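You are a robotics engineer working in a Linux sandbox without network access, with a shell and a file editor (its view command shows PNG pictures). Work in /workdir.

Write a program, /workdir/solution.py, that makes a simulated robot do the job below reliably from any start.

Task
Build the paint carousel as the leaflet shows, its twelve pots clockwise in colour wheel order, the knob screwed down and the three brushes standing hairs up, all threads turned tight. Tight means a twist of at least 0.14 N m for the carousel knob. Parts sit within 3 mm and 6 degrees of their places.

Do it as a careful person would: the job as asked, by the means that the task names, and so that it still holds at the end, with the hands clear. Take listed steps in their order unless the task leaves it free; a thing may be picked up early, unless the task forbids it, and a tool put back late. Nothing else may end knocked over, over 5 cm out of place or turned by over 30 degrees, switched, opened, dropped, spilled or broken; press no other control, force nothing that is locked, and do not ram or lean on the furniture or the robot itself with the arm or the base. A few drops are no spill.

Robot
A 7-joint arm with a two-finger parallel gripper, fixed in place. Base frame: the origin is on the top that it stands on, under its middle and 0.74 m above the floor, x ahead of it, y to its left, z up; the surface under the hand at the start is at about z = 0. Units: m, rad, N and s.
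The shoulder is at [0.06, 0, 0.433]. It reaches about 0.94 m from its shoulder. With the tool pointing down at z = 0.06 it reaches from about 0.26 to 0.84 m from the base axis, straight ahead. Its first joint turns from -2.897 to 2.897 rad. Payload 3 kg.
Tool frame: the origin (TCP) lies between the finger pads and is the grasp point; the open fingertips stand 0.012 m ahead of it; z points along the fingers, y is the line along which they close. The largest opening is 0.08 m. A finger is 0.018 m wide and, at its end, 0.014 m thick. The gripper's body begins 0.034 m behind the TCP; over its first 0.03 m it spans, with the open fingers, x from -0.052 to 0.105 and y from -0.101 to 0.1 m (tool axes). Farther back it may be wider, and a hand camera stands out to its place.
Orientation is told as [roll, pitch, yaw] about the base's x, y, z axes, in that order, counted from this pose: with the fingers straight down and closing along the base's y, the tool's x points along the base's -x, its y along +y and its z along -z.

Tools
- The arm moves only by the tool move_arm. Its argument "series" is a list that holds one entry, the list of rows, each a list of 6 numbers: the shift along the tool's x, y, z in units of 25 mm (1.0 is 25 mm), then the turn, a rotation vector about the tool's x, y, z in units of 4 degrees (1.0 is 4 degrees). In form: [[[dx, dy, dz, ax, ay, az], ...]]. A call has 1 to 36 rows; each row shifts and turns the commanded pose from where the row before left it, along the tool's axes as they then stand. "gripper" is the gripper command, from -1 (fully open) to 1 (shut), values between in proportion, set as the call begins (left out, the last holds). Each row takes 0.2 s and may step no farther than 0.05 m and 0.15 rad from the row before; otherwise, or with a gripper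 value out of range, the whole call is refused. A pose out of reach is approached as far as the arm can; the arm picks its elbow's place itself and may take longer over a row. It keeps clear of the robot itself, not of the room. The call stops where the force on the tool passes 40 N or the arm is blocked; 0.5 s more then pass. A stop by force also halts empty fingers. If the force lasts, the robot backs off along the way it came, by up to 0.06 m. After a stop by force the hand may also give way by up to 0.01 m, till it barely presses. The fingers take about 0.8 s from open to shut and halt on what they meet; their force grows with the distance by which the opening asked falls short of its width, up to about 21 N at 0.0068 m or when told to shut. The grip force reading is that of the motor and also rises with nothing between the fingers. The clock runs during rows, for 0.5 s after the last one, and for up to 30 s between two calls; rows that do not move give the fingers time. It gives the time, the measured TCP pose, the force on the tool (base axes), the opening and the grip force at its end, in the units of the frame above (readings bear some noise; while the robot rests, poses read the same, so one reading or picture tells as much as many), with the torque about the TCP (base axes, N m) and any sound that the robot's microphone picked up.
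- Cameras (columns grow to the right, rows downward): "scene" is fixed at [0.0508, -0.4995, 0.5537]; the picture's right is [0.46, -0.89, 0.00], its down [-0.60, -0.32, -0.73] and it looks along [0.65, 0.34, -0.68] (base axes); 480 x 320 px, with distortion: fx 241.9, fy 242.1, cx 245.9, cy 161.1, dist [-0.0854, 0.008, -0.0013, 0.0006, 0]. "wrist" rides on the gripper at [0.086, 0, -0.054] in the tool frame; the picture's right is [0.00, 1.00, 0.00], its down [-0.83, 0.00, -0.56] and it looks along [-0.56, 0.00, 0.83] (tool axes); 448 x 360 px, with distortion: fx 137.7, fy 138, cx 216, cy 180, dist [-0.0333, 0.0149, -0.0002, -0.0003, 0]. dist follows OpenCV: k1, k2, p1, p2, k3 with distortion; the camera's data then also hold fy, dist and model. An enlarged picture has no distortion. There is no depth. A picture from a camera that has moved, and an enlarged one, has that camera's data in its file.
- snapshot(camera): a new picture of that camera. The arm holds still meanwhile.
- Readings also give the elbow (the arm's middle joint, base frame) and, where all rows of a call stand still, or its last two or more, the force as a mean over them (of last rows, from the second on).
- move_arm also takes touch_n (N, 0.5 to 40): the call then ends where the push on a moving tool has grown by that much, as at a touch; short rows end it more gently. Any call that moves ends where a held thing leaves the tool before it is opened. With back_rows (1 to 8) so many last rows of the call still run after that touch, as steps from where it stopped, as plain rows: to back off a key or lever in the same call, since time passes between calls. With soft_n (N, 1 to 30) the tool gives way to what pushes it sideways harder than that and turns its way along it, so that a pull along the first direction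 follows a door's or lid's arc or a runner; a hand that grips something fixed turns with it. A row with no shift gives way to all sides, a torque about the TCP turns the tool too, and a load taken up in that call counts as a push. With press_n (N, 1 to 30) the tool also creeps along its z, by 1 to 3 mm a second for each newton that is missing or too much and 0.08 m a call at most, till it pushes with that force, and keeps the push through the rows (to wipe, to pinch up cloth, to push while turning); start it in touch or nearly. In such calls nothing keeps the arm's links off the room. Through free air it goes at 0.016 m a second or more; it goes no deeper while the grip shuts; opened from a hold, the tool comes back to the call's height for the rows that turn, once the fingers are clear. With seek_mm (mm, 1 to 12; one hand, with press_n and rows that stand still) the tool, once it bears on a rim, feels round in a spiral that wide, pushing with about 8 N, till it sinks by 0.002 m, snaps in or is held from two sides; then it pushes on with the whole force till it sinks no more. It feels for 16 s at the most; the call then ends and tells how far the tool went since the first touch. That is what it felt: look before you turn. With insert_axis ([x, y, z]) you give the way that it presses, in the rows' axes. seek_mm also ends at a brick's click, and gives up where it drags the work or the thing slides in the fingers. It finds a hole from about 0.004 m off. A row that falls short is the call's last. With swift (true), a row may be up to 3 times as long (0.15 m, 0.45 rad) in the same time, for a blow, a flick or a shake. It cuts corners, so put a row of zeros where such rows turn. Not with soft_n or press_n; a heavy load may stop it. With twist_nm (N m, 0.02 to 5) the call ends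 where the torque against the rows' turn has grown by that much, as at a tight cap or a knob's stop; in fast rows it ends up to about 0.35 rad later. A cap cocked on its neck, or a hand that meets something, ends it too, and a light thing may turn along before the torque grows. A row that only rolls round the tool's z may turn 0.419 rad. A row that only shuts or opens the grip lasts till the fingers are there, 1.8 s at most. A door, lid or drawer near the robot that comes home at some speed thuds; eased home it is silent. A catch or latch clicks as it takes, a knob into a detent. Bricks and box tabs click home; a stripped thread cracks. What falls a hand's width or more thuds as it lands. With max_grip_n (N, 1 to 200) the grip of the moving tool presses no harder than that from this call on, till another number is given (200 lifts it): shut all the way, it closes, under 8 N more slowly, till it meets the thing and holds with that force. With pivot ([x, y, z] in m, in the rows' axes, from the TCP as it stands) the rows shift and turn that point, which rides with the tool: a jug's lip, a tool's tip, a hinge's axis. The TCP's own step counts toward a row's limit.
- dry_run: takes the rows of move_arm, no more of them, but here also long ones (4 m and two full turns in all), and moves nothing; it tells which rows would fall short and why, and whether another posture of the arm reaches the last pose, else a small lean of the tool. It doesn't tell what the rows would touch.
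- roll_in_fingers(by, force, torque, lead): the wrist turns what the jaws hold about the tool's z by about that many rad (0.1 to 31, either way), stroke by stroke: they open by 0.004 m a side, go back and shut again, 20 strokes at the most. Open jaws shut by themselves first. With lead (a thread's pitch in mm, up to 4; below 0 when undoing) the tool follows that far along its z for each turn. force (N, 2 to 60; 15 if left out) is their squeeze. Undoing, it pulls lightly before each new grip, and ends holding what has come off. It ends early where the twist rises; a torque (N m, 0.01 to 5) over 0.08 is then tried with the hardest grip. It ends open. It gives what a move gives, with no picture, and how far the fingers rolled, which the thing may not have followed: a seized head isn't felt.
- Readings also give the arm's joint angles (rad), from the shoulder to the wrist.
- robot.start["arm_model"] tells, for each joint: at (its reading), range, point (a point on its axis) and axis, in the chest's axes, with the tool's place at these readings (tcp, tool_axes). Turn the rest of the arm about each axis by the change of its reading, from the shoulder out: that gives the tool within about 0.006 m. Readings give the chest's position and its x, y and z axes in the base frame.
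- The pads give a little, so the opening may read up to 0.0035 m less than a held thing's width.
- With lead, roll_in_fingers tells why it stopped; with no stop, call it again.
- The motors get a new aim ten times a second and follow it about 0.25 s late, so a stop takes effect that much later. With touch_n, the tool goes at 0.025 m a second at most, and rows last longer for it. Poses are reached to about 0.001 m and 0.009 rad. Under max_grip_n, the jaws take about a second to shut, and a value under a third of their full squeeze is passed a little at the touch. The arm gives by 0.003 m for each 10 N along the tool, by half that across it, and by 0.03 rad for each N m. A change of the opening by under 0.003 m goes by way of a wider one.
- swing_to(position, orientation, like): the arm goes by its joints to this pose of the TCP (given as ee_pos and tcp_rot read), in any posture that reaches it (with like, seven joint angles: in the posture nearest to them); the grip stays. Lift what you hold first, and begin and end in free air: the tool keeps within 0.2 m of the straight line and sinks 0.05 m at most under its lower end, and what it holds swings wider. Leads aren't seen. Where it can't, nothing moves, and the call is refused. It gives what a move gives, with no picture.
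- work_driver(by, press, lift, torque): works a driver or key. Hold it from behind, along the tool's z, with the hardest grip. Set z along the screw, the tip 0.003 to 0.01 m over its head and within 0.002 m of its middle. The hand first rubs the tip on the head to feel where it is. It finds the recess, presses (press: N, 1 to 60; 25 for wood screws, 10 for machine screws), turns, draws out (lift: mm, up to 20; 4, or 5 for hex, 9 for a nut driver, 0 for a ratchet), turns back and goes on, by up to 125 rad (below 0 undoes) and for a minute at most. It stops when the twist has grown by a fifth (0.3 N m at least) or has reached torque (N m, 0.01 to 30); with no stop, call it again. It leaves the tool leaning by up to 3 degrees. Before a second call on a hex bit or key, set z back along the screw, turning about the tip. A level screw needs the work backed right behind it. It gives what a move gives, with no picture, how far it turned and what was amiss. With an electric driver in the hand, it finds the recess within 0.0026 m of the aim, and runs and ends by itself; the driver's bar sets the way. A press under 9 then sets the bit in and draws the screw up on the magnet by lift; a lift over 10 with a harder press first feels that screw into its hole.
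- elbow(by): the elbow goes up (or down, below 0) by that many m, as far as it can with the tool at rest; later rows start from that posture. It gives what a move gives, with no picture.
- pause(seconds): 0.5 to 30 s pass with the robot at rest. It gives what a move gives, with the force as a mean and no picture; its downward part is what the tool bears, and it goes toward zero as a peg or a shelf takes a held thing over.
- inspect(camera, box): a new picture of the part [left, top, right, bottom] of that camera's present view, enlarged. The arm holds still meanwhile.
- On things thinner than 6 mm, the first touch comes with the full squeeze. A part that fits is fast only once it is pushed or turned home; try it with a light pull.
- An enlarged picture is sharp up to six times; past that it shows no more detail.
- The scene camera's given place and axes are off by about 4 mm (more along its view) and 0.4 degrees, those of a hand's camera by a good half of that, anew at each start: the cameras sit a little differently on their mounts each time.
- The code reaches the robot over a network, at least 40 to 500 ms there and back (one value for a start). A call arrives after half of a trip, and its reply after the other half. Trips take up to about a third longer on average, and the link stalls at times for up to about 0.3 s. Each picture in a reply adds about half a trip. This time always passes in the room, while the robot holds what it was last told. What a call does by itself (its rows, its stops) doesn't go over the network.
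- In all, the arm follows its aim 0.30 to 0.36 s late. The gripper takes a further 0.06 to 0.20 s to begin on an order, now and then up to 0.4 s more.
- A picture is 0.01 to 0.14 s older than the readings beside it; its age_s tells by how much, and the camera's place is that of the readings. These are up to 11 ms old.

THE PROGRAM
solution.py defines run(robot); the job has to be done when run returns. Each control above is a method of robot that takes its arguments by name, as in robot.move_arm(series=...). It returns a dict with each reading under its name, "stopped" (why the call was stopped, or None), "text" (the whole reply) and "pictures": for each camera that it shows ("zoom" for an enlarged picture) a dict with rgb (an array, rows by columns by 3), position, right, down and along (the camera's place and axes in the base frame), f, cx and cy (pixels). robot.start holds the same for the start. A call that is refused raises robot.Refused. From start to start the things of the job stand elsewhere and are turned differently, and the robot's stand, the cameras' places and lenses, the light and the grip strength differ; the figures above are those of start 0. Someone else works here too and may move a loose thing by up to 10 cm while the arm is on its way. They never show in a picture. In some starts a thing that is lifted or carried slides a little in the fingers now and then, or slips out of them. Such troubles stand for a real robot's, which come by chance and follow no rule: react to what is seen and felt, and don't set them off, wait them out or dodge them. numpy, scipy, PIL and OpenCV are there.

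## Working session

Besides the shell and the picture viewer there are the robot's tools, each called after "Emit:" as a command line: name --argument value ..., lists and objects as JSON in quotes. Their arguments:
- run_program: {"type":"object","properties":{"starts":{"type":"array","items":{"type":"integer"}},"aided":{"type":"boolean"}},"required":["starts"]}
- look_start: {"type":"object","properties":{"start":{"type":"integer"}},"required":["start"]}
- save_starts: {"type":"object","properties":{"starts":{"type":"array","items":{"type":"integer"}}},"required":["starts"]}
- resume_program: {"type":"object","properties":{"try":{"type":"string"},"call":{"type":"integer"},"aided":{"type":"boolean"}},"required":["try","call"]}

Start 0 reads:
t: 0.0
ee_pos: [0.4903, -0.0081, 0.3253]
tcp_rot: [0.0, 0.0, 0.0]
ft_force: [-0.8, 1.2, -0.4]
ft_torque: [0.0, -0.01, 0.02]
gripper_width: 0.08
finger_force: 0.0
joint angles: [-0.03, -0.188, 0.012, 2.587, 0.003, 0.744, -0.021]
elbow: [0.0833, 0.0015, 0.7604]
chest position: [-0.0, 0.0002, 0.4329]
chest axes: [[1.0, 0.0002, 0.0], [-0.0002, 1.0, 0.0], [0.0, 0.0, 1.0]]
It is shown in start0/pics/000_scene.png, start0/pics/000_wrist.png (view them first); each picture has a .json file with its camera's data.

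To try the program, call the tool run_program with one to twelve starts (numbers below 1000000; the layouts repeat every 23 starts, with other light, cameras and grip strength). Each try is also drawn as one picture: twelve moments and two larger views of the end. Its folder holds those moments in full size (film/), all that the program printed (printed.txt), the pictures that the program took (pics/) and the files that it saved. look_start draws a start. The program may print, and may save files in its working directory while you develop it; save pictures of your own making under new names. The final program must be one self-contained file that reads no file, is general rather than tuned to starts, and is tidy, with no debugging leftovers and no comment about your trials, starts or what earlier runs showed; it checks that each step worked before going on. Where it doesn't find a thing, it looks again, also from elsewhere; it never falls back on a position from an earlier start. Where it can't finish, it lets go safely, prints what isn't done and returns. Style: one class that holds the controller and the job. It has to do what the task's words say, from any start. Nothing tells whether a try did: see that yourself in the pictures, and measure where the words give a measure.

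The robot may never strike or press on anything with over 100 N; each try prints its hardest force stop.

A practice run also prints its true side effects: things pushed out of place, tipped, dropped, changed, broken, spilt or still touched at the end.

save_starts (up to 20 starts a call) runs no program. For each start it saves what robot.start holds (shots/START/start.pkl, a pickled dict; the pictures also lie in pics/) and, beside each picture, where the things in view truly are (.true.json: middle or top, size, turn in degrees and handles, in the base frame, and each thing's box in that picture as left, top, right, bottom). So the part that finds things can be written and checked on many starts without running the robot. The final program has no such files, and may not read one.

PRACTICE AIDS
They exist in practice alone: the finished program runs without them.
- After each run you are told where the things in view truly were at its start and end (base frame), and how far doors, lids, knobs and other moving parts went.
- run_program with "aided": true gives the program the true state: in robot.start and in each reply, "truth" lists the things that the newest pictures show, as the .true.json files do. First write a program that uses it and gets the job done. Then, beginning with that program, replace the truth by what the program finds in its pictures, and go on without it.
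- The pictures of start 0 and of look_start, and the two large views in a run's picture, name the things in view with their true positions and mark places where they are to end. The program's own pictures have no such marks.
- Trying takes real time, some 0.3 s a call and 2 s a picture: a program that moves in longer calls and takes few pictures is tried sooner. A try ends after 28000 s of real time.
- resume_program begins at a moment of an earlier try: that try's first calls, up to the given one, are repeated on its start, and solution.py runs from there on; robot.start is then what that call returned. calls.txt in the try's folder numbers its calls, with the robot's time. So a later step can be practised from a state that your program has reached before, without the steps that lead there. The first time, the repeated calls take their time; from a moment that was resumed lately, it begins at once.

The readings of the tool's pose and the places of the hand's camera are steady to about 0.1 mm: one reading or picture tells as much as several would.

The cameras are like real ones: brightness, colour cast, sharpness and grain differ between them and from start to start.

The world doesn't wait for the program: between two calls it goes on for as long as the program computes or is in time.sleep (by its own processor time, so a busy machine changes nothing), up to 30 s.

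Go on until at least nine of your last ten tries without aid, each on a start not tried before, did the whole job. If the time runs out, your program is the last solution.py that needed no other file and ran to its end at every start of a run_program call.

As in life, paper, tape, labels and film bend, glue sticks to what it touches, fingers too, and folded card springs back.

```bash
cd /workdir; ls -laR . | head -50; cat start0/pics/*.json; nproc; python3 -V
```

```text
.:
total 16
drwxr-xr-x  4 agent agent 4096 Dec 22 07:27 .
drwxr-xr-x 22 root  root  4096 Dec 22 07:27 ..
drwxr-xr-x  2 agent agent 4096 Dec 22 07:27 pics
drwxr-xr-x  3 agent agent 4096 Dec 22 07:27 start0

./pics:
total 8
drwxr-xr-x 2 agent agent 4096 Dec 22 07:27 .
drwxr-xr-x 4 agent agent 4096 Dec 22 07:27 ..

./start0:
total 12
drwxr-xr-x 3 agent agent 4096 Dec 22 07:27 .
drwxr-xr-x 4 agent agent 4096 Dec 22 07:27 ..
drwxr-xr-x 2 agent agent 4096 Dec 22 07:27 pics

./start0/pics:
total 424
drwxr-xr-x 2 agent agent   4096 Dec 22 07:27 .
drwxr-xr-x 3 agent agent   4096 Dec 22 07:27 ..
-rw-r--r-- 1 agent agent    277 Jan  1  1970 000_scene.json
-rw-r--r-- 1 agent agent 208308 Jan  1  1970 000_scene.png
-rw-r--r-- 1 agent agent    273 Jan  1  1970 000_wrist.json
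-rw-r--r-- 1 agent agent 206507 Jan  1  1970 000_wrist.png
{"position": [0.0508, -0.4995, 0.5537], "right": [0.4648, -0.8854, 0.0], "down": [-0.6006, -0.3152, -0.7348], "along": [0.6506, 0.3415, -0.6783], "f": 241.9, "cx": 245.9, "cy": 161.1, "fy": 242.1, "dist": [-0.0854, 0.008, -0.0013, 0.0006, 0], "model": "radial", "age_s": 0.091}{"position": [0.4039, -0.008, 0.38], "right": [-0.0004, 1.0, 0.0001], "down": [0.8267, 0.0003, 0.5625], "along": [0.5625, 0.0003, -0.8267], "f": 137.7, "cx": 216.0, "cy": 180.0, "fy": 138.0, "dist": [-0.0333, 0.0149, -0.0002, -0.0003, 0], "model": "radial", "age_s": 0.042}2
Python 3.13.15
```

View /workdir/start0/pics/000_scene.png

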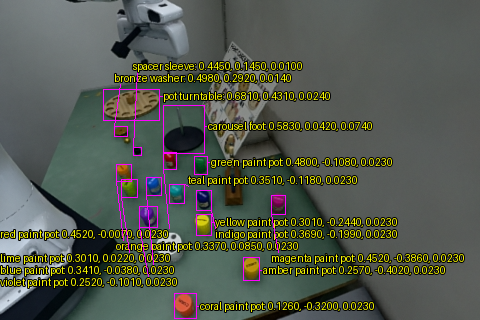

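View /workdir/start0/pics/000_wrist.png

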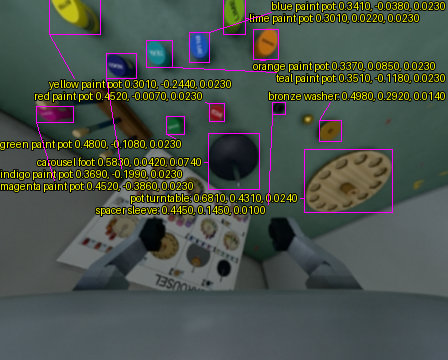

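Emit:
save_starts --starts '[0,1,2,3,4,5,6,7,8,9,10,11]'

```text
shots/0: start.pkl, pics/000_scene.true.json, pics/000_wrist.true.json
shots/1: start.pkl, pics/000_scene.true.json, pics/000_wrist.true.json
shots/2: start.pkl, pics/000_scene.true.json, pics/000_wrist.true.json
shots/3: start.pkl, pics/000_scene.true.json, pics/000_wrist.true.json
shots/4: start.pkl, pics/000_scene.true.json, pics/000_wrist.true.json
shots/5: start.pkl, pics/000_scene.true.json, pics/000_wrist.true.json
shots/6: start.pkl, pics/000_scene.true.json, pics/000_wrist.true.json
shots/7: start.pkl, pics/000_scene.true.json, pics/000_wrist.true.json
shots/8: start.pkl, pics/000_scene.true.json, pics/000_wrist.true.json
shots/9: start.pkl, pics/000_scene.true.json, pics/000_wrist.true.json
shots/10: start.pkl, pics/000_scene.true.json, pics/000_wrist.true.json
shots/11: start.pkl, pics/000_scene.true.json, pics/000_wrist.true.json
```

Emit:
look_start --start 1

```text
t: 0.0
ee_pos: [0.4212, 0.1284, 0.2468]
tcp_rot: [0.0, 0.0, 0.0]
ft_force: [-0.1, 0.5, 0.0]
ft_torque: [0.03, -0.01, -0.01]
gripper_width: 0.0798
finger_force: 0.0
joint angles: [0.304, -0.117, 0.042, 2.779, 0.01, 0.48, 0.335]
elbow: [0.1015, 0.0162, 0.7553]
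chest position: [0.0001, -0.0, 0.4331]
chest axes: [[1.0, -0.0002, 0.0], [0.0002, 1.0, 0.0], [0.0, 0.0, 1.0]]
pictures: runs/002_start1/pics/000_scene.png, runs/002_start1/pics/000_wrist.png
```

```bash
cd /workdir; cat shots/0/pics/000_scene.true.json; echo; cat shots/0/pics/000_wrist.true.json; echo; python3 -c "
import pickle
d=pickle.load(open('shots/0/start.pkl','rb'))
for k,v in d.items():
    if k!='pictures': print(k,v)
    else:
        for c,p in v.items(): print(c,{a:(b if a!='rgb' else b.shape) for a,b in p.items()})
"
```

```text
{"time_s": 0.0, "things": [{"name": "carousel foot", "centre": [0.583, 0.042, 0.074], "size": [0.149, 0.149, 0.147], "yaw": 143.0, "tilt": 0, "foot_top_z": [0.0, 0.147], "box": [163, 105, 204, 153]}, {"name": "bronze washer", "centre": [0.498, 0.292, 0.014], "size": [0.052, 0.052, 0.005], "yaw": -122.0, "tilt": 0, "foot_top_z": [0.012, 0.017], "box": [114, 126, 127, 136]}, {"name": "pot turntable", "centre": [0.681, 0.431, 0.024], "size": [0.252, 0.252, 0.048], "yaw": 63.0, "tilt": 0, "foot_top_z": [0.0, 0.048], "box": [103, 89, 159, 120]}, {"name": "red paint pot", "centre": [0.452, -0.007, 0.023], "size": [0.034, 0.034, 0.046], "yaw": -112.0, "tilt": 0, "foot_top_z": [0.0, 0.046], "box": [163, 152, 176, 169]}, {"name": "coral paint pot", "centre": [0.126, -0.32, 0.023], "size": [0.034, 0.034, 0.046], "yaw": 92.0, "tilt": 0, "foot_top_z": [0.0, 0.046], "box": [174, 293, 196, 318]}, {"name": "orange paint pot", "centre": [0.337, 0.085, 0.023], "size": [0.034, 0.034, 0.046], "yaw": -108.0, "tilt": 0, "foot_top_z": [0.0, 0.046], "box": [116, 164, 131, 181]}, {"name": "amber paint pot", "centre": [0.257, -0.402, 0.023], "size": [0.034, 0.034, 0.046], "yaw": 137.0, "tilt": 0, "foot_top_z": [0.0, 0.046], "box": [243, 257, 259, 280]}, {"name":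 "yellow paint pot", "centre": [0.301, -0.244, 0.023], "size": [0.034, 0.034, 0.046], "yaw": 110.0, "tilt": 0, "foot_top_z": [0.0, 0.046], "box": [196, 214, 211, 235]}, {"name": "lime paint pot", "centre": [0.301, 0.022, 0.023], "size": [0.034, 0.034, 0.046], "yaw": -151.0, "tilt": 0, "foot_top_z": [0.0, 0.046], "box": [121, 179, 137, 197]}, {"name": "green paint pot", "centre": [0.48, -0.108, 0.023], "size": [0.034, 0.034, 0.046], "yaw": 104.0, "tilt": 0, "foot_top_z": [0.0, 0.046], "box": [194, 156, 207, 174]}, {"name": "teal paint pot", "centre": [0.351, -0.118, 0.023], "size": [0.034, 0.034, 0.046], "yaw": -89.0, "tilt": 0, "foot_top_z": [0.0, 0.046], "box": [169, 184, 184, 203]}, {"name": "blue paint pot", "centre": [0.341, -0.038, 0.023], "size": [0.034, 0.034, 0.046], "yaw": 6.0, "tilt": 0, "foot_top_z": [0.0, 0.046], "box": [146, 177, 161, 195]}, {"name": "indigo paint pot", "centre": [0.369, -0.199, 0.023], "size": [0.034, 0.034, 0.046], "yaw": -98.0, "tilt": 0, "foot_top_z": [0.0, 0.046], "box": [196, 190, 211, 210]}, {"name": "violet paint pot", "centre": [0.252, -0.101, 0.023], "size": [0.034, 0.034, 0.046], "yaw": 42.0, "tilt": 0, "foot_top_z": [0.0, 0.046], "box": [139, 206, 157, 227]}, {"name": "magenta paint pot", "centre": [0.452, -0.386, 0.023], "size": [0.034, 0.034, 0.046], "yaw": -83.0, "tilt": 0, "foot_top_z": [0.0, 0.046], "box": [271, 195, 285, 214]}, {"name": "spacer sleeve", "centre": [0.445, 0.145, 0.01], "size": [0.024, 0.024, 0.02], "yaw": 120.0, "tilt": 0, "foot_top_z": [0.0, 0.02], "box": [133, 147, 141, 155]}]}
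{"time_s": 0.0, "things": [{"name": "carousel foot", "centre": [0.583, 0.042, 0.074], "size": [0.149, 0.149, 0.147], "yaw": 143.0, "tilt": 0, "foot_top_z": [0.0, 0.147], "box": [208, 133, 259, 189]}, {"name": "bronze washer", "centre": [0.498, 0.292, 0.014], "size": [0.052, 0.052, 0.005], "yaw": -122.0, "tilt": 0, "foot_top_z": [0.012, 0.017], "box": [319, 120, 341, 141]}, {"name": "pot turntable", "centre": [0.681, 0.431, 0.024], "size": [0.252, 0.252, 0.048], "yaw": 63.0, "tilt": 0, "foot_top_z": [0.0, 0.048], "box": [304, 149, 392, 212]}, {"name": "red paint pot", "centre": [0.452, -0.007, 0.023], "size": [0.034, 0.034, 0.046], "yaw": -112.0, "tilt": 0, "foot_top_z": [0.0, 0.046], "box": [209, 103, 224, 121]}, {"name": "coral paint pot", "centre": [0.126, -0.32, 0.023], "size": [0.034, 0.034, 0.046], "yaw": 92.0, "tilt": 0, "foot_top_z": [0.0, 0.046]}, {"name": "orange paint pot", "centre": [0.337, 0.085, 0.023], "size": [0.034, 0.034, 0.046], "yaw": -108.0, "tilt": 0, "foot_top_z": [0.0, 0.046], "box": [253, 29, 278, 59]}, {"name": "amber paint pot", "centre": [0.257, -0.402, 0.023], "size": [0.034, 0.034, 0.046], "yaw": 137.0, "tilt": 0, "foot_top_z": [0.0, 0.046]}, {"name": "yellow paint pot", "centre": [0.301, -0.244, 0.023], "size": [0.034, 0.034, 0.046], "yaw": 110.0, "tilt": 0, "foot_top_z": [0.0, 0.046], "box": [49, -11, 100, 34]}, {"name": "lime paint pot", "centre": [0.301, 0.022, 0.023], "size": [0.034, 0.034, 0.046], "yaw": -151.0, "tilt": 0, "foot_top_z": [0.0, 0.046], "box": [223, -1, 245, 34]}, {"name": "green paint pot", "centre": [0.48, -0.108, 0.023], "size": [0.034, 0.034, 0.046], "yaw": 104.0, "tilt": 0, "foot_top_z": [0.0, 0.046], "box": [166, 116, 184, 134]}, {"name": "teal paint pot", "centre": [0.351, -0.118, 0.023], "size": [0.034, 0.034, 0.046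], "yaw": -89.0, "tilt": 0, "foot_top_z": [0.0, 0.046], "box": [146, 40, 172, 67]}, {"name": "blue paint pot", "centre": [0.341, -0.038, 0.023], "size": [0.034, 0.034, 0.046], "yaw": 6.0, "tilt": 0, "foot_top_z": [0.0, 0.046], "box": [189, 32, 209, 62]}, {"name": "indigo paint pot", "centre": [0.369, -0.199, 0.023], "size": [0.034, 0.034, 0.046], "yaw": -98.0, "tilt": 0, "foot_top_z": [0.0, 0.046], "box": [106, 53, 136, 78]}, {"name": "violet paint pot", "centre": [0.252, -0.101, 0.023], "size": [0.034, 0.034, 0.046], "yaw": 42.0, "tilt": 0, "foot_top_z": [0.0, 0.046]}, {"name": "magenta paint pot", "centre": [0.452, -0.386, 0.023], "size": [0.034, 0.034, 0.046], "yaw": -83.0, "tilt": 0, "foot_top_z": [0.0, 0.046], "box": [36, 106, 73, 122]}, {"name": "spacer sleeve", "centre": [0.445, 0.145, 0.01], "size": [0.024, 0.024, 0.02], "yaw": 120.0, "tilt": 0, "foot_top_z": [0.0, 0.02], "box": [272, 102, 285, 114]}]}
stopped None
text t: 0.0
ee_pos: [0.4903, -0.0081, 0.3253]
tcp_rot: [0.0, 0.0, 0.0]
ft_force: [-0.8, 1.2, -0.4]
ft_torque: [0.0, -0.01, 0.02]
gripper_width: 0.08
finger_force: 0.0
joint angles: [-0.03, -0.188, 0.012, 2.587, 0.003, 0.744, -0.021]
elbow: [0.0833, 0.0015, 0.7604]
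chest position: [-0.0, 0.0002, 0.4329]
chest axes: [[1.0, 0.0002, 0.0], [-0.0002, 1.0, 0.0], [0.0, 0.0, 1.0]]
t 0.0
ee_pos [0.4903, -0.0081, 0.3253]
tcp_rot [0.0, 0.0, 0.0]
ft_force [-0.8, 1.2, -0.4]
ft_torque [0.0, -0.01, 0.02]
gripper_width 0.08
finger_force 0.0
joint angles [-0.03, -0.188, 0.012, 2.587, 0.003, 0.744, -0.021]
elbow [0.0833, 0.0015, 0.7604]
chest position [-0.0, 0.0002, 0.4329]
chest axes [[1.0, 0.0002, 0.0], [-0.0002, 1.0, 0.0], [0.0, 0.0, 1.0]]
scene {'position': array([ 0.0508, -0.4995,  0.5537]), 'right': array([ 0.4648, -0.8854,  0.    ]), 'down': array([-0.6006, -0.3152, -0.7348]), 'along': array([ 0.6506,  0.3415, -0.6783]), 'f': 241.9, 'cx': 245.9, 'cy': 161.1, 'fy': 242.1, 'dist': array([-0.0854,  0.008 , -0.0013,  0.0006,  0.    ]), 'model': 'radial', 'age_s': 0.091, 'rgb': (320, 480, 3)}
wrist {'position': array([ 0.4039, -0.008 ,  0.38  ]), 'right': array([-4.e-04,  1.e+00,  1.e-04]), 'down': array([8.267e-01, 3.000e-04, 5.625e-01]), 'along': array([ 5.625e-01,  3.000e-04, -8.267e-01]), 'f': 137.7, 'cx': 216.0, 'cy': 180.0, 'fy': 138.0, 'dist': array([-0.0333,  0.0149, -0.0002, -0.0003,  0.    ]), 'model': 'radial', 'age_s': 0.042, 'rgb': (360, 448, 3)}
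arm_model {'at': [-0.03019, -0.18919, 0.01152, 2.58658, 0.00314, 0.74421, -0.02129], 'range': [[-2.86234, 2.86234], [-1.72788, 1.72788], [-2.86234, 2.86234], [0.10472, 3.03687], [-2.86234, 2.86234], [-0.57596, 3.12414], [-3.64774, 2.07694]], 'point': [[0.06, 0.0, 0.0], [0.06, 0.0, 0.0], [0.0006, 0.0018, 0.3104], [0.0816, 0.0003, 0.3259], [0.4023, -0.0062, 0.0993], [0.4023, -0.0062, 0.0993], [0.4903, -0.0081, -0.0077]], 'axis': [[0.0, 0.0, 1.0], [0.0302, 0.9995, 0.0], [-0.188, 0.0057, 0.9822], [0.0188, 0.9998, -0.0022], [0.6772, -0.0143, -0.7357], [0.0211, 0.9998, 0.0], [0.0, 0.0, -1.0]], 'slides': [False, False, False, False, False, False, False], 'tcp': [0.4903, -0.0081, -0.1077], 'tool_axes': [[-1.0, -0.0002, 0.0], [-0.0002, 1.0, 0.0], [0.0, 0.0, -1.0]]}
```

View /workdir/runs/002_start1/pics/000_scene.png

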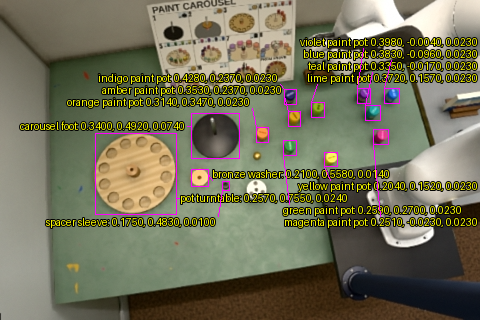

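Emit:
save_starts --starts '[12,13,14,15,16,17,18,19,20,21,22,23,24,25,46]'

```text
shots/12: start.pkl, pics/000_scene.true.json, pics/000_wrist.true.json
shots/13: start.pkl, pics/000_scene.true.json, pics/000_wrist.true.json
shots/14: start.pkl, pics/000_scene.true.json, pics/000_wrist.true.json
shots/15: start.pkl, pics/000_scene.true.json, pics/000_wrist.true.json
shots/16: start.pkl, pics/000_scene.true.json, pics/000_wrist.true.json
shots/17: start.pkl, pics/000_scene.true.json, pics/000_wrist.true.json
shots/18: start.pkl, pics/000_scene.true.json, pics/000_wrist.true.json
shots/19: start.pkl, pics/000_scene.true.json, pics/000_wrist.true.json
shots/20: start.pkl, pics/000_scene.true.json, pics/000_wrist.true.json
shots/21: start.pkl, pics/000_scene.true.json, pics/000_wrist.true.json
shots/22: start.pkl, pics/000_scene.true.json, pics/000_wrist.true.json
shots/23: start.pkl, pics/000_scene.true.json, pics/000_wrist.true.json
shots/24: start.pkl, pics/000_scene.true.json, pics/000_wrist.true.json
shots/25: start.pkl, pics/000_scene.true.json, pics/000_wrist.true.json
shots/46: start.pkl, pics/000_scene.true.json, pics/000_wrist.true.json
```

```bash
cd /workdir; mkdir -p dev view; cat > dev/mont.py <<'E'
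import pickle,sys,numpy as np,cv2
from PIL import Image
def load(s): return pickle.load(open(f'/workdir/shots/{s}/start.pkl','rb'))
if __name__=='__main__':
    for name,ss in (('a',range(0,12)),('b',range(12,24))):
        ims=[]
        for s in ss:
            im=load(s)['pictures']['scene']['rgb'].copy()
            cv2.putText(im,str(s),(5,20),0,0.7,(255,0,0),2)
            ims.append(im)
        M=np.vstack([np.hstack(ims[i:i+3]) for i in range(0,12,3)])
        Image.fromarray(M).save(f'/workdir/view/scenes_{name}.png')
E
python3 dev/mont.py
```

```text
(no output)
```

View /workdir/view/scenes_a.png

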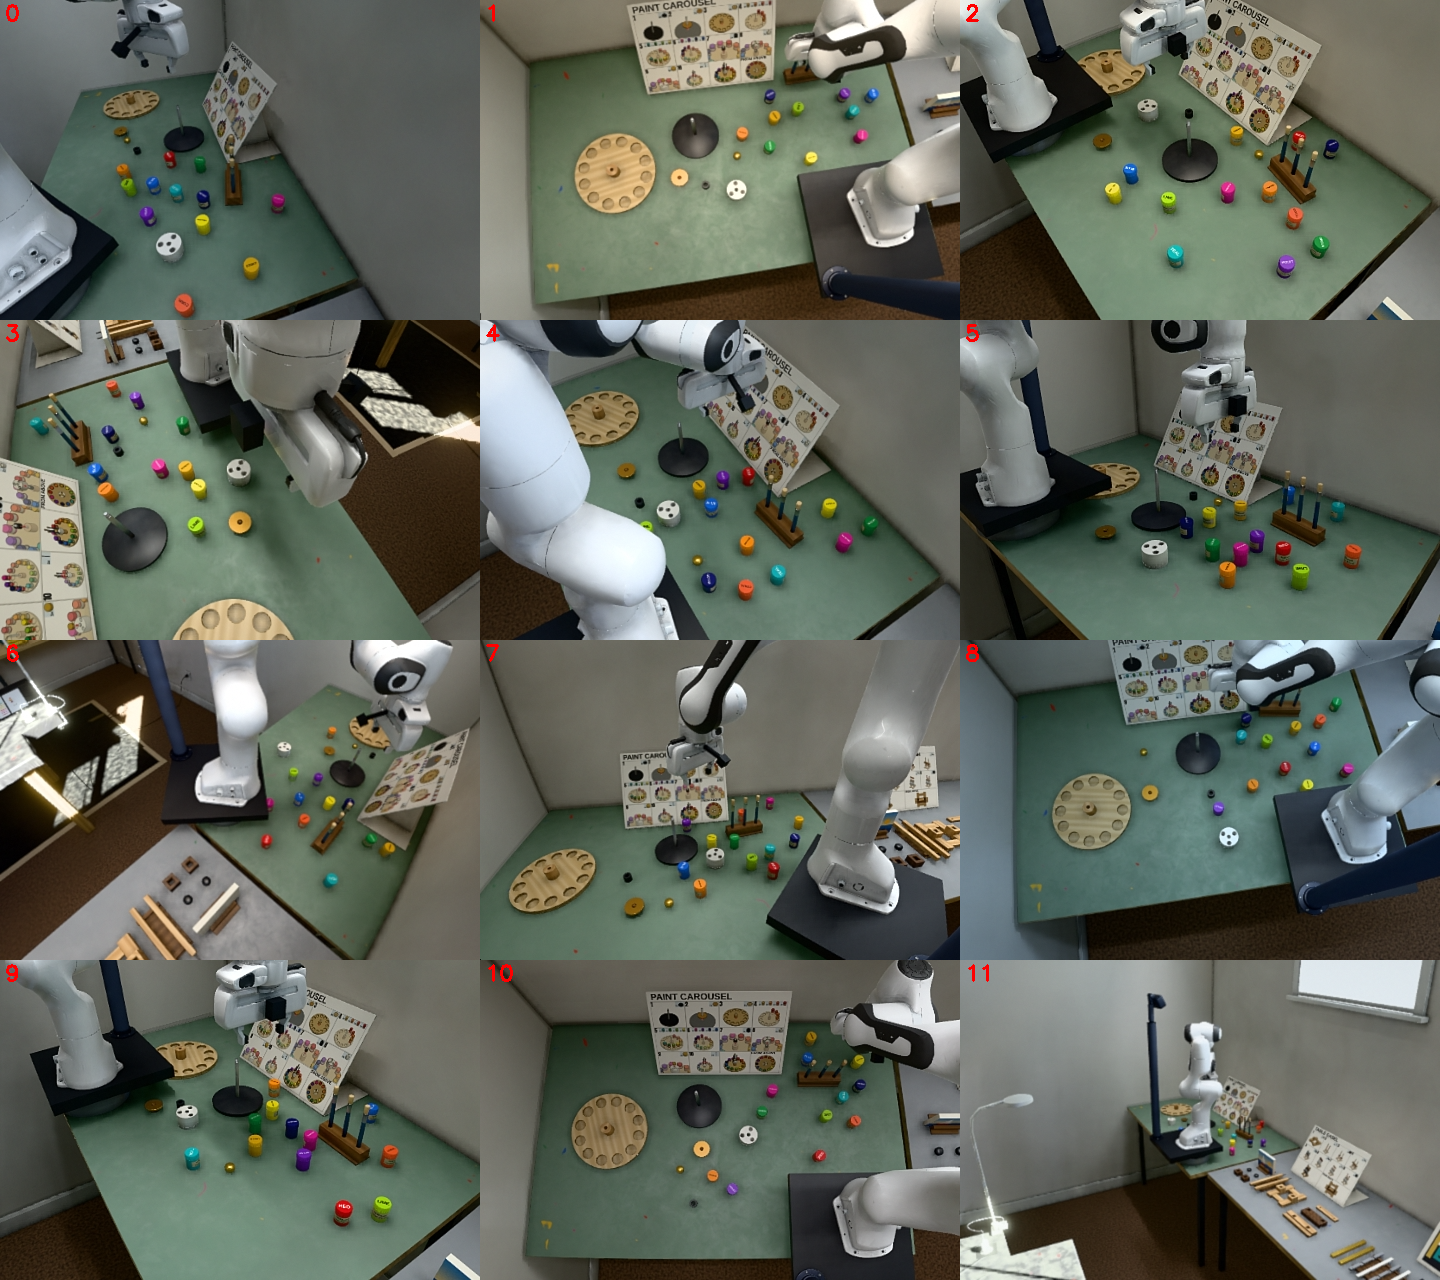

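View /workdir/view/scenes_b.png

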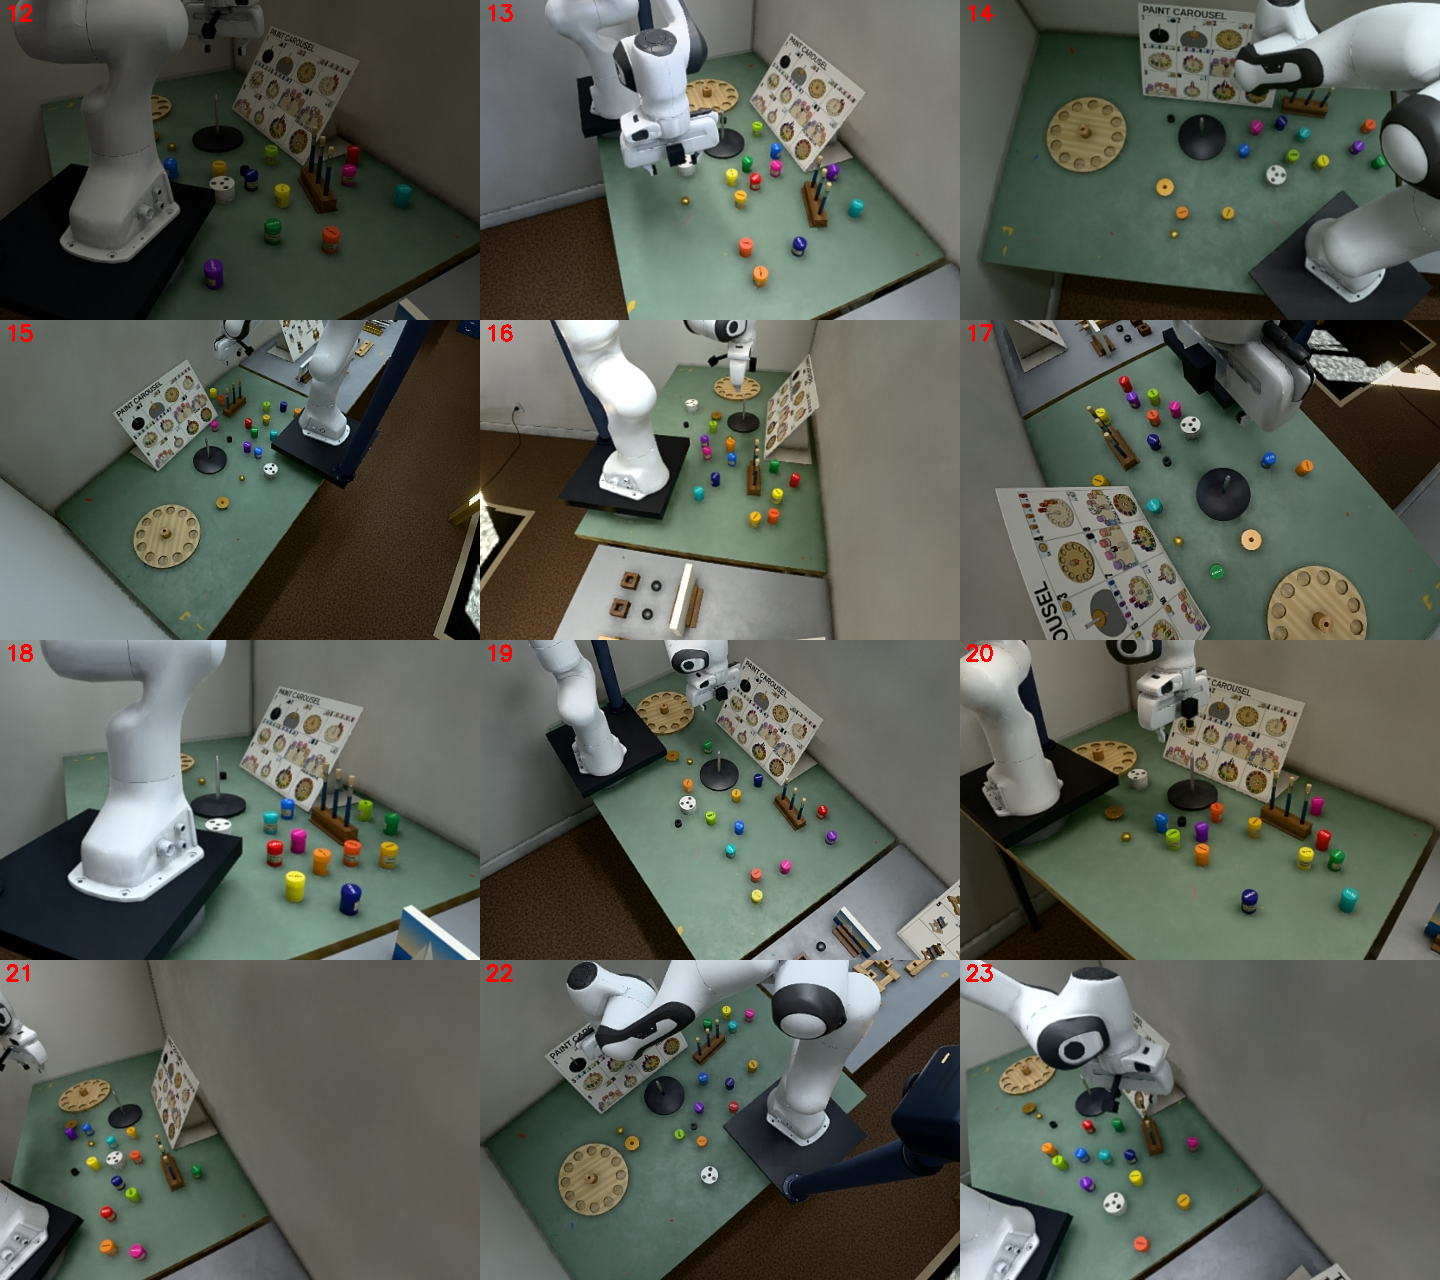

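```bash
cd /workdir; cat > dev/tab.py <<'E'
import pickle,json,numpy as np
for s in list(range(26))+[46]:
    d=pickle.load(open(f'/workdir/shots/{s}/start.pkl','rb'))
    T={}
    for c in ('scene','wrist'):
        for t in json.load(open(f'/workdir/shots/{s}/pics/000_{c}.true.json'))['things']: T[t['name']]=t
    g=lambda n: T[n]['centre'][:2]+[T[n]['yaw']] if n in T else None
    w=d['pictures']['wrist']
    print(s,'chest',d['chest position'],'ee',d['ee_pos'],d['tcp_rot'],'foot',g('carousel foot'),'tt',g('pot turntable'),'n',len(T),'wf',w['f'],w['rgb'].shape,'sh',d['arm_model']['point'][0], 'scene',d['pictures']['scene']['position'],d['pictures']['scene']['f'])
    print('    ',[ (n,T[n]['centre']) for n in T if 'paint pot' not in n and n not in('carousel foot','pot turntable')])
E
python3 dev/tab.py
```

```text
0 chest [-0.0, 0.0002, 0.4329] ee [0.4903, -0.0081, 0.3253] [0.0, 0.0, 0.0] foot [0.583, 0.042, 143.0] tt [0.681, 0.431, 63.0] n 16 wf 137.7 (360, 448, 3) sh [0.06, 0.0, 0.0] scene [ 0.0508 -0.4995  0.5537] 241.9
     [('bronze washer', [0.498, 0.292, 0.014]), ('spacer sleeve', [0.445, 0.145, 0.01])]
1 chest [0.0001, -0.0, 0.4331] ee [0.4212, 0.1284, 0.2468] [0.0, 0.0, 0.0] foot [0.34, 0.492, -4.0] tt [0.257, 0.755, 103.0] n 16 wf 137.7 (360, 448, 3) sh [0.06, 0.0, 0.0] scene [-0.0627  0.4684  1.1394] 376.8
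     [('bronze washer', [0.21, 0.558, 0.014]), ('spacer sleeve', [0.175, 0.483, 0.01])]
2 chest [0.0002, 0.0001, 0.4329] ee [0.34, 0.2912, 0.2877] [0.0, 0.0, 0.0] foot [0.4, 0.297, -107.0] tt [-0.092, 0.32, 11.0] n 16 wf 137.7 (360, 448, 3) sh [0.06, 0.0, 0.0] scene [ 0.9792 -0.1065  0.7965] 393.5
     [('bronze washer', [0.196, 0.144, 0.014]), ('spacer sleeve', [0.253, 0.403, 0.01])]
3 chest [0.0, -0.0001, 0.433] ee [0.1069, 0.4928, 0.3034] [0.0, 0.0, 0.0] foot [0.381, 0.389, -161.0] tt [0.276, 0.714, -118.0] n 16 wf 137.7 (360, 448, 3) sh [0.06, 0.0, 0.0] scene [0.2197 0.6495 0.5534] 247.9
     [('bronze washer', [0.147, 0.455, 0.014]), ('spacer sleeve', [0.373, 0.123, 0.01]), ('brush block', [0.097, 0.335, 0.02])]
4 chest [0.0001, -0.0, 0.4329] ee [0.3282, -0.3905, 0.2986] [0.0, 0.0, -0.002] foot [0.476, -0.341, 93.0] tt [0.772, -0.189, 32.0] n 16 wf 137.7 (360, 448, 3) sh [0.06, 0.0, 0.0] scene [-0.2753 -0.0324  0.8923] 404.0
     [('bronze washer', [0.511, -0.174, 0.014]), ('spacer sleeve', [0.388, -0.161, 0.01])]
5 chest [0.0001, 0.0002, 0.433] ee [0.4848, 0.2803, 0.2909] [0.0, 0.0, 0.0] foot [0.276, 0.271, -3.0] tt [-0.039, 0.298, -176.0] n 16 wf 137.7 (360, 448, 3) sh [0.06, 0.0, 0.0] scene [ 0.9998 -0.3363  0.5509] 395.1
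     [('bronze washer', [0.247, 0.118, 0.014]), ('spacer sleeve', [0.268, 0.415, 0.01])]
6 chest [-0.0001, 0.0, 0.4329] ee [0.4989, 0.0154, 0.277] [0.0, 0.0, 0.0] foot [0.521, 0.113, -137.0] tt [0.758, 0.388, 49.0] n 16 wf 137.7 (360, 448, 3) sh [0.06, 0.0, 0.0] scene [ 0.05   -0.4993  0.7135] 225.2
     [('bronze washer', [0.477, 0.247, 0.014]), ('spacer sleeve', [0.675, 0.211, 0.01])]
7 chest [-0.0001, 0.0, 0.433] ee [0.4827, 0.0502, 0.2789] [0.0, 0.0, 0.0] foot [0.543, 0.122, -135.0] tt [0.753, 0.455, 5.0] n 16 wf 137.7 (360, 448, 3) sh [0.06, 0.0, 0.0] scene [0.0506 0.4991 0.5538] 227.1
     [('bronze washer', [0.462, 0.354, 0.014]), ('spacer sleeve', [0.565, 0.306, 0.01])]
8 chest [0.0001, -0.0001, 0.4329] ee [0.3995, 0.2752, 0.2809] [0.0, 0.0, 0.0] foot [0.362, 0.415, 139.0] tt [0.214, 0.78, -98.0] n 16 wf 137.7 (360, 448, 3) sh [0.06, 0.0, 0.0] scene [-0.2063  0.4798  1.2007] 394.1
     [('bronze washer', [0.244, 0.588, 0.014]), ('spacer sleeve', [0.212, 0.395, 0.01])]
9 chest [-0.0, -0.0001, 0.4331] ee [0.4807, 0.2873, 0.3148] [0.0, 0.0, 0.0] foot [0.28, 0.348, 0.0] tt [-0.045, 0.323, -13.0] n 16 wf 137.7 (360, 448, 3) sh [0.06, 0.0, 0.0] scene [ 1.0777 -0.1432  0.6531] 383.2
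     [('bronze washer', [0.172, 0.129, 0.014]), ('spacer sleeve', [0.208, 0.197, 0.01])]
10 chest [0.0002, -0.0, 0.433] ee [0.4837, 0.0365, 0.3066] [0.0, 0.0, 0.0] foot [0.383, 0.489, -12.0] tt [0.3, 0.784, 20.0] n 16 wf 137.7 (360, 448, 3) sh [0.06, 0.0, 0.0] scene [0.0266 0.4029 1.1605] 363.7
     [('bronze washer', [0.237, 0.478, 0.014]), ('spacer sleeve', [0.066, 0.502, 0.01])]
11 chest [-0.0001, -0.0001, 0.4329] ee [0.3133, 0.3849, 0.2682] [0.0, 0.0, 0.0] foot [0.306, 0.413, -87.0] tt [0.229, 0.774, -150.0] n 16 wf 137.7 (360, 448, 3) sh [0.06, 0.0, 0.0] scene [-0.9472 -2.0107  1.1892] 404.0
     [('bronze washer', [0.195, 0.544, 0.014]), ('spacer sleeve', [0.181, 0.441, 0.01]), ('brush block', [0.088, 0.538, 0.02])]
12 chest [0.0, 0.0, 0.4331] ee [0.4837, -0.0349, 0.2838] [-0.002, -0.003, 0.0] foot [0.512, 0.004, 22.0] tt [0.626, 0.352, -103.0] n 16 wf 137.7 (360, 448, 3) sh [0.06, 0.0, 0.0] scene [-0.4432 -0.3763  0.5617] 394.6
     [('bronze washer', [0.457, 0.195, 0.014]), ('spacer sleeve', [0.364, -0.125, 0.01]), ('brush block', [0.256, -0.103, 0.02])]
13 chest [-0.0, -0.0, 0.4329] ee [0.5533, 0.085, 0.2509] [0.0, 0.0, 0.0] foot [0.268, 0.306, 1.0] tt [-0.02, 0.348, 0.0] n 16 wf 137.7 (360, 448, 3) sh [0.06, 0.0, 0.0] scene [1.0683 0.0072 0.7578] 331.7
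     [('brush block', [0.339, 0.154, 0.02]), ('stencil brush', [0.572, 0.469, 0.08])]
14 chest [-0.0, -0.0, 0.4331] ee [0.5018, -0.1149, 0.2697] [0.0, 0.0, 0.0] foot [0.543, 0.051, -135.0] tt [0.782, 0.327, -136.0] n 16 wf 137.7 (360, 448, 3) sh [0.06, 0.0, 0.0] scene [0.2018 0.313  1.1177] 381.6
     [('bronze washer', [0.487, 0.239, 0.014]), ('spacer sleeve', [0.653, 0.089, 0.01])]
15 chest [0.0001, 0.0002, 0.4331] ee [0.4827, 0.0478, 0.279] [0.0, 0.0, 0.0] foot [0.35, 0.389, 13.0] tt [0.246, 0.754, -52.0] n 16 wf 137.7 (360, 448, 3) sh [0.06, 0.0, 0.0] scene [-0.2203  0.8739  0.9662] 270.8
     [('bronze washer', [0.165, 0.524, 0.014]), ('spacer sleeve', [0.355, 0.246, 0.01])]
16 chest [0.0001, -0.0001, 0.4328] ee [0.3163, 0.3316, 0.2802] [0.0, 0.0, 0.0] foot [0.328, 0.474, 7.0] tt [0.259, 0.781, 14.0] n 16 wf 137.7 (360, 448, 3) sh [0.06, 0.0, 0.0] scene [ 0.3999 -0.4992  0.7135] 254.4
     [('bronze washer', [0.196, 0.499, 0.014]), ('spacer sleeve', [0.072, 0.41, 0.01])]
17 chest [-0.0, 0.0001, 0.4331] ee [0.2632, 0.341, 0.3251] [0.0, 0.0, 0.0] foot [0.281, 0.405, 174.0] tt [0.275, 0.794, 101.0] n 16 wf 137.7 (360, 448, 3) sh [0.06, 0.0, 0.0] scene [0.3998 0.4997 0.5533] 206.6
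     [('bronze washer', [0.295, 0.546, 0.014]), ('spacer sleeve', [0.36, 0.236, 0.01])]
18 chest [-0.0, -0.0001, 0.4332] ee [0.5147, 0.2202, 0.2826] [0.0, 0.0, 0.0] foot [0.451, 0.058, 94.0] tt [0.693, 0.398, 120.0] n 16 wf 137.7 (360, 448, 3) sh [0.06, 0.0, 0.0] scene [-0.4498 -0.3633  0.4482] 404.0
     [('bronze washer', [0.499, 0.26, 0.014]), ('spacer sleeve', [0.66, 0.137, 0.01]), ('brush block', [0.289, -0.016, 0.02])]
19 chest [0.0001, 0.0, 0.4329] ee [0.2027, 0.3993, 0.2797] [0.0, 0.0, 0.0] foot [0.299, 0.347, 96.0] tt [-0.111, 0.349, -95.0] n 16 wf 137.7 (360, 448, 3) sh [0.06, 0.0, 0.0] scene [ 1.0723 -0.1796  1.2395] 404.0
     [('bronze washer', [0.12, 0.246, 0.014]), ('spacer sleeve', [0.394, 0.103, 0.01])]
20 chest [-0.0001, 0.0, 0.433] ee [0.3314, 0.2668, 0.2796] [0.0, 0.0, 0.0] foot [0.278, 0.377, 8.0] tt [-0.095, 0.326, -91.0] n 16 wf 137.7 (360, 448, 3) sh [0.06, 0.0, 0.0] scene [ 0.9284 -0.3528  0.7008] 404.0
     [('bronze washer', [0.173, 0.166, 0.014]), ('spacer sleeve', [0.342, 0.26, 0.01])]
21 chest [-0.0001, 0.0001, 0.4329] ee [0.4797, 0.2885, 0.3022] [0.0, 0.0, 0.0] foot [0.6, 0.09, -67.0] tt [0.666, 0.396, 38.0] n 16 wf 137.7 (360, 448, 3) sh [0.06, 0.0, 0.0] scene [ 0.0508 -0.6498  0.7136] 233.5
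     [('bronze washer', [0.474, 0.289, 0.014]), ('spacer sleeve', [0.288, 0.084, 0.01])]
22 chest [-0.0, 0.0001, 0.433] ee [0.4645, 0.3123, 0.351] [0.0, 0.0, 0.0] foot [0.393, 0.293, 4.0] tt [0.314, 0.676, -93.0] n 16 wf 137.7 (360, 448, 3) sh [0.06, 0.0, 0.0] scene [-0.0572  0.3788  1.1822] 334.8
     [('bronze washer', [0.324, 0.493, 0.014]), ('spacer sleeve', [0.23, 0.284, 0.01]), ('brush block', [0.056, 0.354, 0.02])]
23 chest [-0.0001, 0.0, 0.4329] ee [0.4101, -0.2595, 0.2819] [0.0, 0.0, 0.0] foot [0.583, 0.042, 143.0] tt [0.681, 0.431, 63.0] n 16 wf 137.7 (360, 448, 3) sh [0.06, 0.0, 0.0] scene [ 0.0507 -0.4999  0.7135] 241.6
     [('bronze washer', [0.498, 0.292, 0.014]), ('spacer sleeve', [0.445, 0.145, 0.01])]
24 chest [0.0, -0.0, 0.433] ee [0.4503, 0.3323, 0.3434] [0.0, 0.0, 0.0] foot [0.34, 0.492, -4.0] tt [0.257, 0.755, 103.0] n 16 wf 137.7 (360, 448, 3) sh [0.06, 0.0, 0.0] scene [-0.1152  0.5162  1.1159] 380.0
     [('bronze washer', [0.21, 0.558, 0.014]), ('spacer sleeve', [0.175, 0.483, 0.01])]
25 chest [-0.0001, 0.0002, 0.4331] ee [0.4712, 0.1154, 0.3382] [0.0, 0.0, 0.0] foot [0.4, 0.297, -107.0] tt [-0.092, 0.32, 11.0] n 16 wf 137.7 (360, 448, 3) sh [0.06, 0.0, 0.0] scene [ 1.2537 -0.4204  1.4655] 404.0
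     [('bronze washer', [0.196, 0.144, 0.014]), ('spacer sleeve', [0.253, 0.403, 0.01])]
46 chest [-0.0002, 0.0003, 0.433] ee [0.3729, -0.416, 0.3505] [0.0, 0.0, 0.0] foot [0.583, 0.042, 143.0] tt [0.681, 0.431, 63.0] n 16 wf 137.7 (360, 448, 3) sh [0.06, 0.0, 0.0] scene [-1.2853 -0.5638  1.5694] 404.0
     [('bronze washer', [0.498, 0.292, 0.014]), ('spacer sleeve', [0.445, 0.145, 0.01])]
```

```bash
cd /workdir; cat > solution.py <<'E'
import numpy as np
from PIL import Image
def run(robot):
    print(robot.start.keys())
    for t in robot.start.get('truth',[]): print(t)
    x0,y0,x1,y1=165,28,315,118
    r=robot.inspect(camera='scene',box=[x0,y0,x1,y1])
    print(r['text'])
    print({k:(v if k!='rgb' else v.shape) for k,v in r['pictures']['zoom'].items()})
    for i in range(2):
        for j in range(2):
            r=robot.inspect(camera='scene',box=[x0+i*72,y0+j*40,x0+i*72+78,y0+j*40+52])
E
```

```text
(no output)
```

Emit:
run_program --starts '[10]' --aided true

```text
start 10: the program ran to its end; ended at 1 s after 5 calls; force stops 0; side effects: none; picture: runs/004_start10/film.png
truly, at the start (base frame, m): carousel foot middle [0.383, 0.489, 0.074], turned -12.0 degrees; bronze washer middle [0.237, 0.478, 0.014], turned -71.0 degrees; pot turntable middle [0.3, 0.784, 0.024], turned 20.0 degrees; red paint pot middle [0.21, 0.104, 0.023], turned -41.0 degrees; coral paint pot middle [0.321, -0.018, 0.023], turned -153.0 degrees; orange paint pot middle [0.149, 0.442, 0.023], turned -104.0 degrees; amber paint pot middle [0.62, 0.105, 0.023], turned -163.0 degrees; yellow paint pot middle [0.534, -0.052, 0.023], turned 116.0 degrees; lime paint pot middle [0.341, 0.074, 0.023], turned 94.0 degrees; green paint pot middle [0.354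, 0.283, 0.023], turned -97.0 degrees; teal paint pot middle [0.404, 0.014, 0.023], turned 177.0 degrees; blue paint pot middle [0.542, 0.123, 0.023], turned -114.0 degrees; indigo paint pot middle [0.446, -0.048, 0.023], turned -98.0 degrees; violet paint pot middle [0.108, 0.382, 0.023], turned -138.0 degrees; magenta paint pot middle [0.428, 0.246, 0.023], turned 82.0 degrees; spacer sleeve middle [0.066, 0.502, 0.01], turned -168.0 degrees
truly, at the end (base frame, m): carousel foot middle [0.383, 0.489, 0.074], turned -12.0 degrees; bronze washer middle [0.237, 0.478, 0.014], turned -71.0 degrees; pot turntable middle [0.3, 0.784, 0.024], turned 20.0 degrees; red paint pot middle [0.21, 0.104, 0.023], turned -41.0 degrees; coral paint pot middle [0.321, -0.018, 0.023], turned -153.0 degrees; orange paint pot middle [0.149, 0.442, 0.023], turned -104.0 degrees; amber paint pot middle [0.62, 0.105, 0.023], turned -163.0 degrees; yellow paint pot middle [0.534, -0.052, 0.023], turned 116.0 degrees; lime paint pot middle [0.341, 0.074, 0.023], turned 94.0 degrees; green paint pot middle [0.354, 0.283, 0.023], turned -97.0 degrees; teal paint pot middle [0.404, 0.014, 0.023], turned 177.0 degrees; blue paint pot middle [0.542, 0.123, 0.023], turned -114.0 degrees; indigo paint pot middle [0.446, -0.048, 0.023], turned -98.0 degrees; violet paint pot middle [0.108, 0.382, 0.023], turned -138.0 degrees; magenta paint pot middle [0.428, 0.246, 0.023], turned 82.0 degrees; spacer sleeve middle [0.066, 0.502, 0.01], turned -168.0 degrees
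0.147]}
{'name': 'bronze washer', 'centre': [0.237, 0.478, 0.014], 'size': [0.052, 0.052, 0.005], 'yaw': -71.0, 'tilt': 0, 'foot_top_z': [0.012, 0.017]}
{'name': 'pot turntable', 'centre': [0.3, 0.784, 0.024], 'size': [0.252, 0.252, 0.048], 'yaw': 20.0, 'tilt': 0, 'foot_top_z': [0.0, 0.048]}
{'name': 'red paint pot', 'centre': [0.21, 0.104, 0.023], 'size': [0.034, 0.034, 0.046], 'yaw': -41.0, 'tilt': 0, 'foot_top_z': [0.0, 0.046]}
{'name': 'coral paint pot', 'centre': [0.321, -0.018, 0.023], 'size': [0.034, 0.034, 0.046], 'yaw': -153.0, 'tilt': 0, 'foot_top_z': [0.0, 0.046]}
{'name': 'orange paint pot', 'centre': [0.149, 0.442, 0.023], 'size': [0.034, 0.034, 0.046], 'yaw': -104.0, 'tilt': 0, 'foot_top_z': [0.0, 0.046]}
{'name': 'amber paint pot', 'centre': [0.62, 0.105, 0.023], 'size': [0.034, 0.034, 0.046], 'yaw': -163.0, 'tilt': 0, 'foot_top_z': [0.0, 0.046]}
{'name': 'yellow paint pot', 'centre': [0.534, -0.052, 0.023], 'size': [0.034, 0.034, 0.046], 'yaw': 116.0, 'tilt': 0, 'foot_top_z': [0.0, 0.046]}
{'name': 'lime paint pot', 'centre': [0.341, 0.074, 0.023], 'size': [0.034, 0.034, 0.046], 'yaw': 94.0, 'tilt': 0, 'foot_top_z': [0.0, 0.046]}
{'name': 'green paint pot', 'centre': [0.354, 0.283, 0.023], 'size': [0.034, 0.034, 0.046], 'yaw': -97.0, 'tilt': 0, 'foot_top_z': [0.0, 0.046]}
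{'name': 'teal paint pot', 'centre': [0.404, 0.014, 0.023], 'size': [0.034, 0.034, 0.046], 'yaw': 177.0, 'tilt': 0, 'foot_top_z': [0.0, 0.046]}
{'name': 'blue paint pot', 'centre': [0.542, 0.123, 0.023], 'size': [0.034, 0.034, 0.046], 'yaw': -114.0, 'tilt': 0, 'foot_top_z': [0.0, 0.046]}
{'name': 'indigo paint pot', 'centre': [0.446, -0.048, 0.023], 'size': [0.034, 0.034, 0.046], 'yaw': -98.0, 'tilt': 0, 'foot_top_z': [0.0, 0.046]}
{'name': 'violet paint pot', 'centre': [0.108, 0.382, 0.023], 'size': [0.034, 0.034, 0.046], 'yaw': -138.0, 'tilt': 0, 'foot_top_z': [0.0, 0.046]}
{'name': 'magenta paint pot', 'centre': [0.428, 0.246, 0.023], 'size': [0.034, 0.034, 0.046], 'yaw': 82.0, 'tilt': 0, 'foot_top_z': [0.0, 0.046]}
{'name': 'spacer sleeve', 'centre': [0.066, 0.502, 0.01], 'size': [0.024, 0.024, 0.02], 'yaw': -168.0, 'tilt': 0, 'foot_top_z': [0.0, 0.02]}
3.15 times; it has an f, cx and cy of its own
{'position': array([0.0266, 0.4029, 1.1605]), 'right': array([-4.e-04, -1.e+00,  0.e+00]), 'down': array([-9.682e-01,  4.000e-04, -2.500e-01]), 'along': array([ 2.500e-01, -1.000e-04, -9.682e-01]), 'f': 1146.9, 'cx': 259.1, 'cy': 440.6, 'age_s': 0.092, 'rgb': (320, 480, 3)}
```

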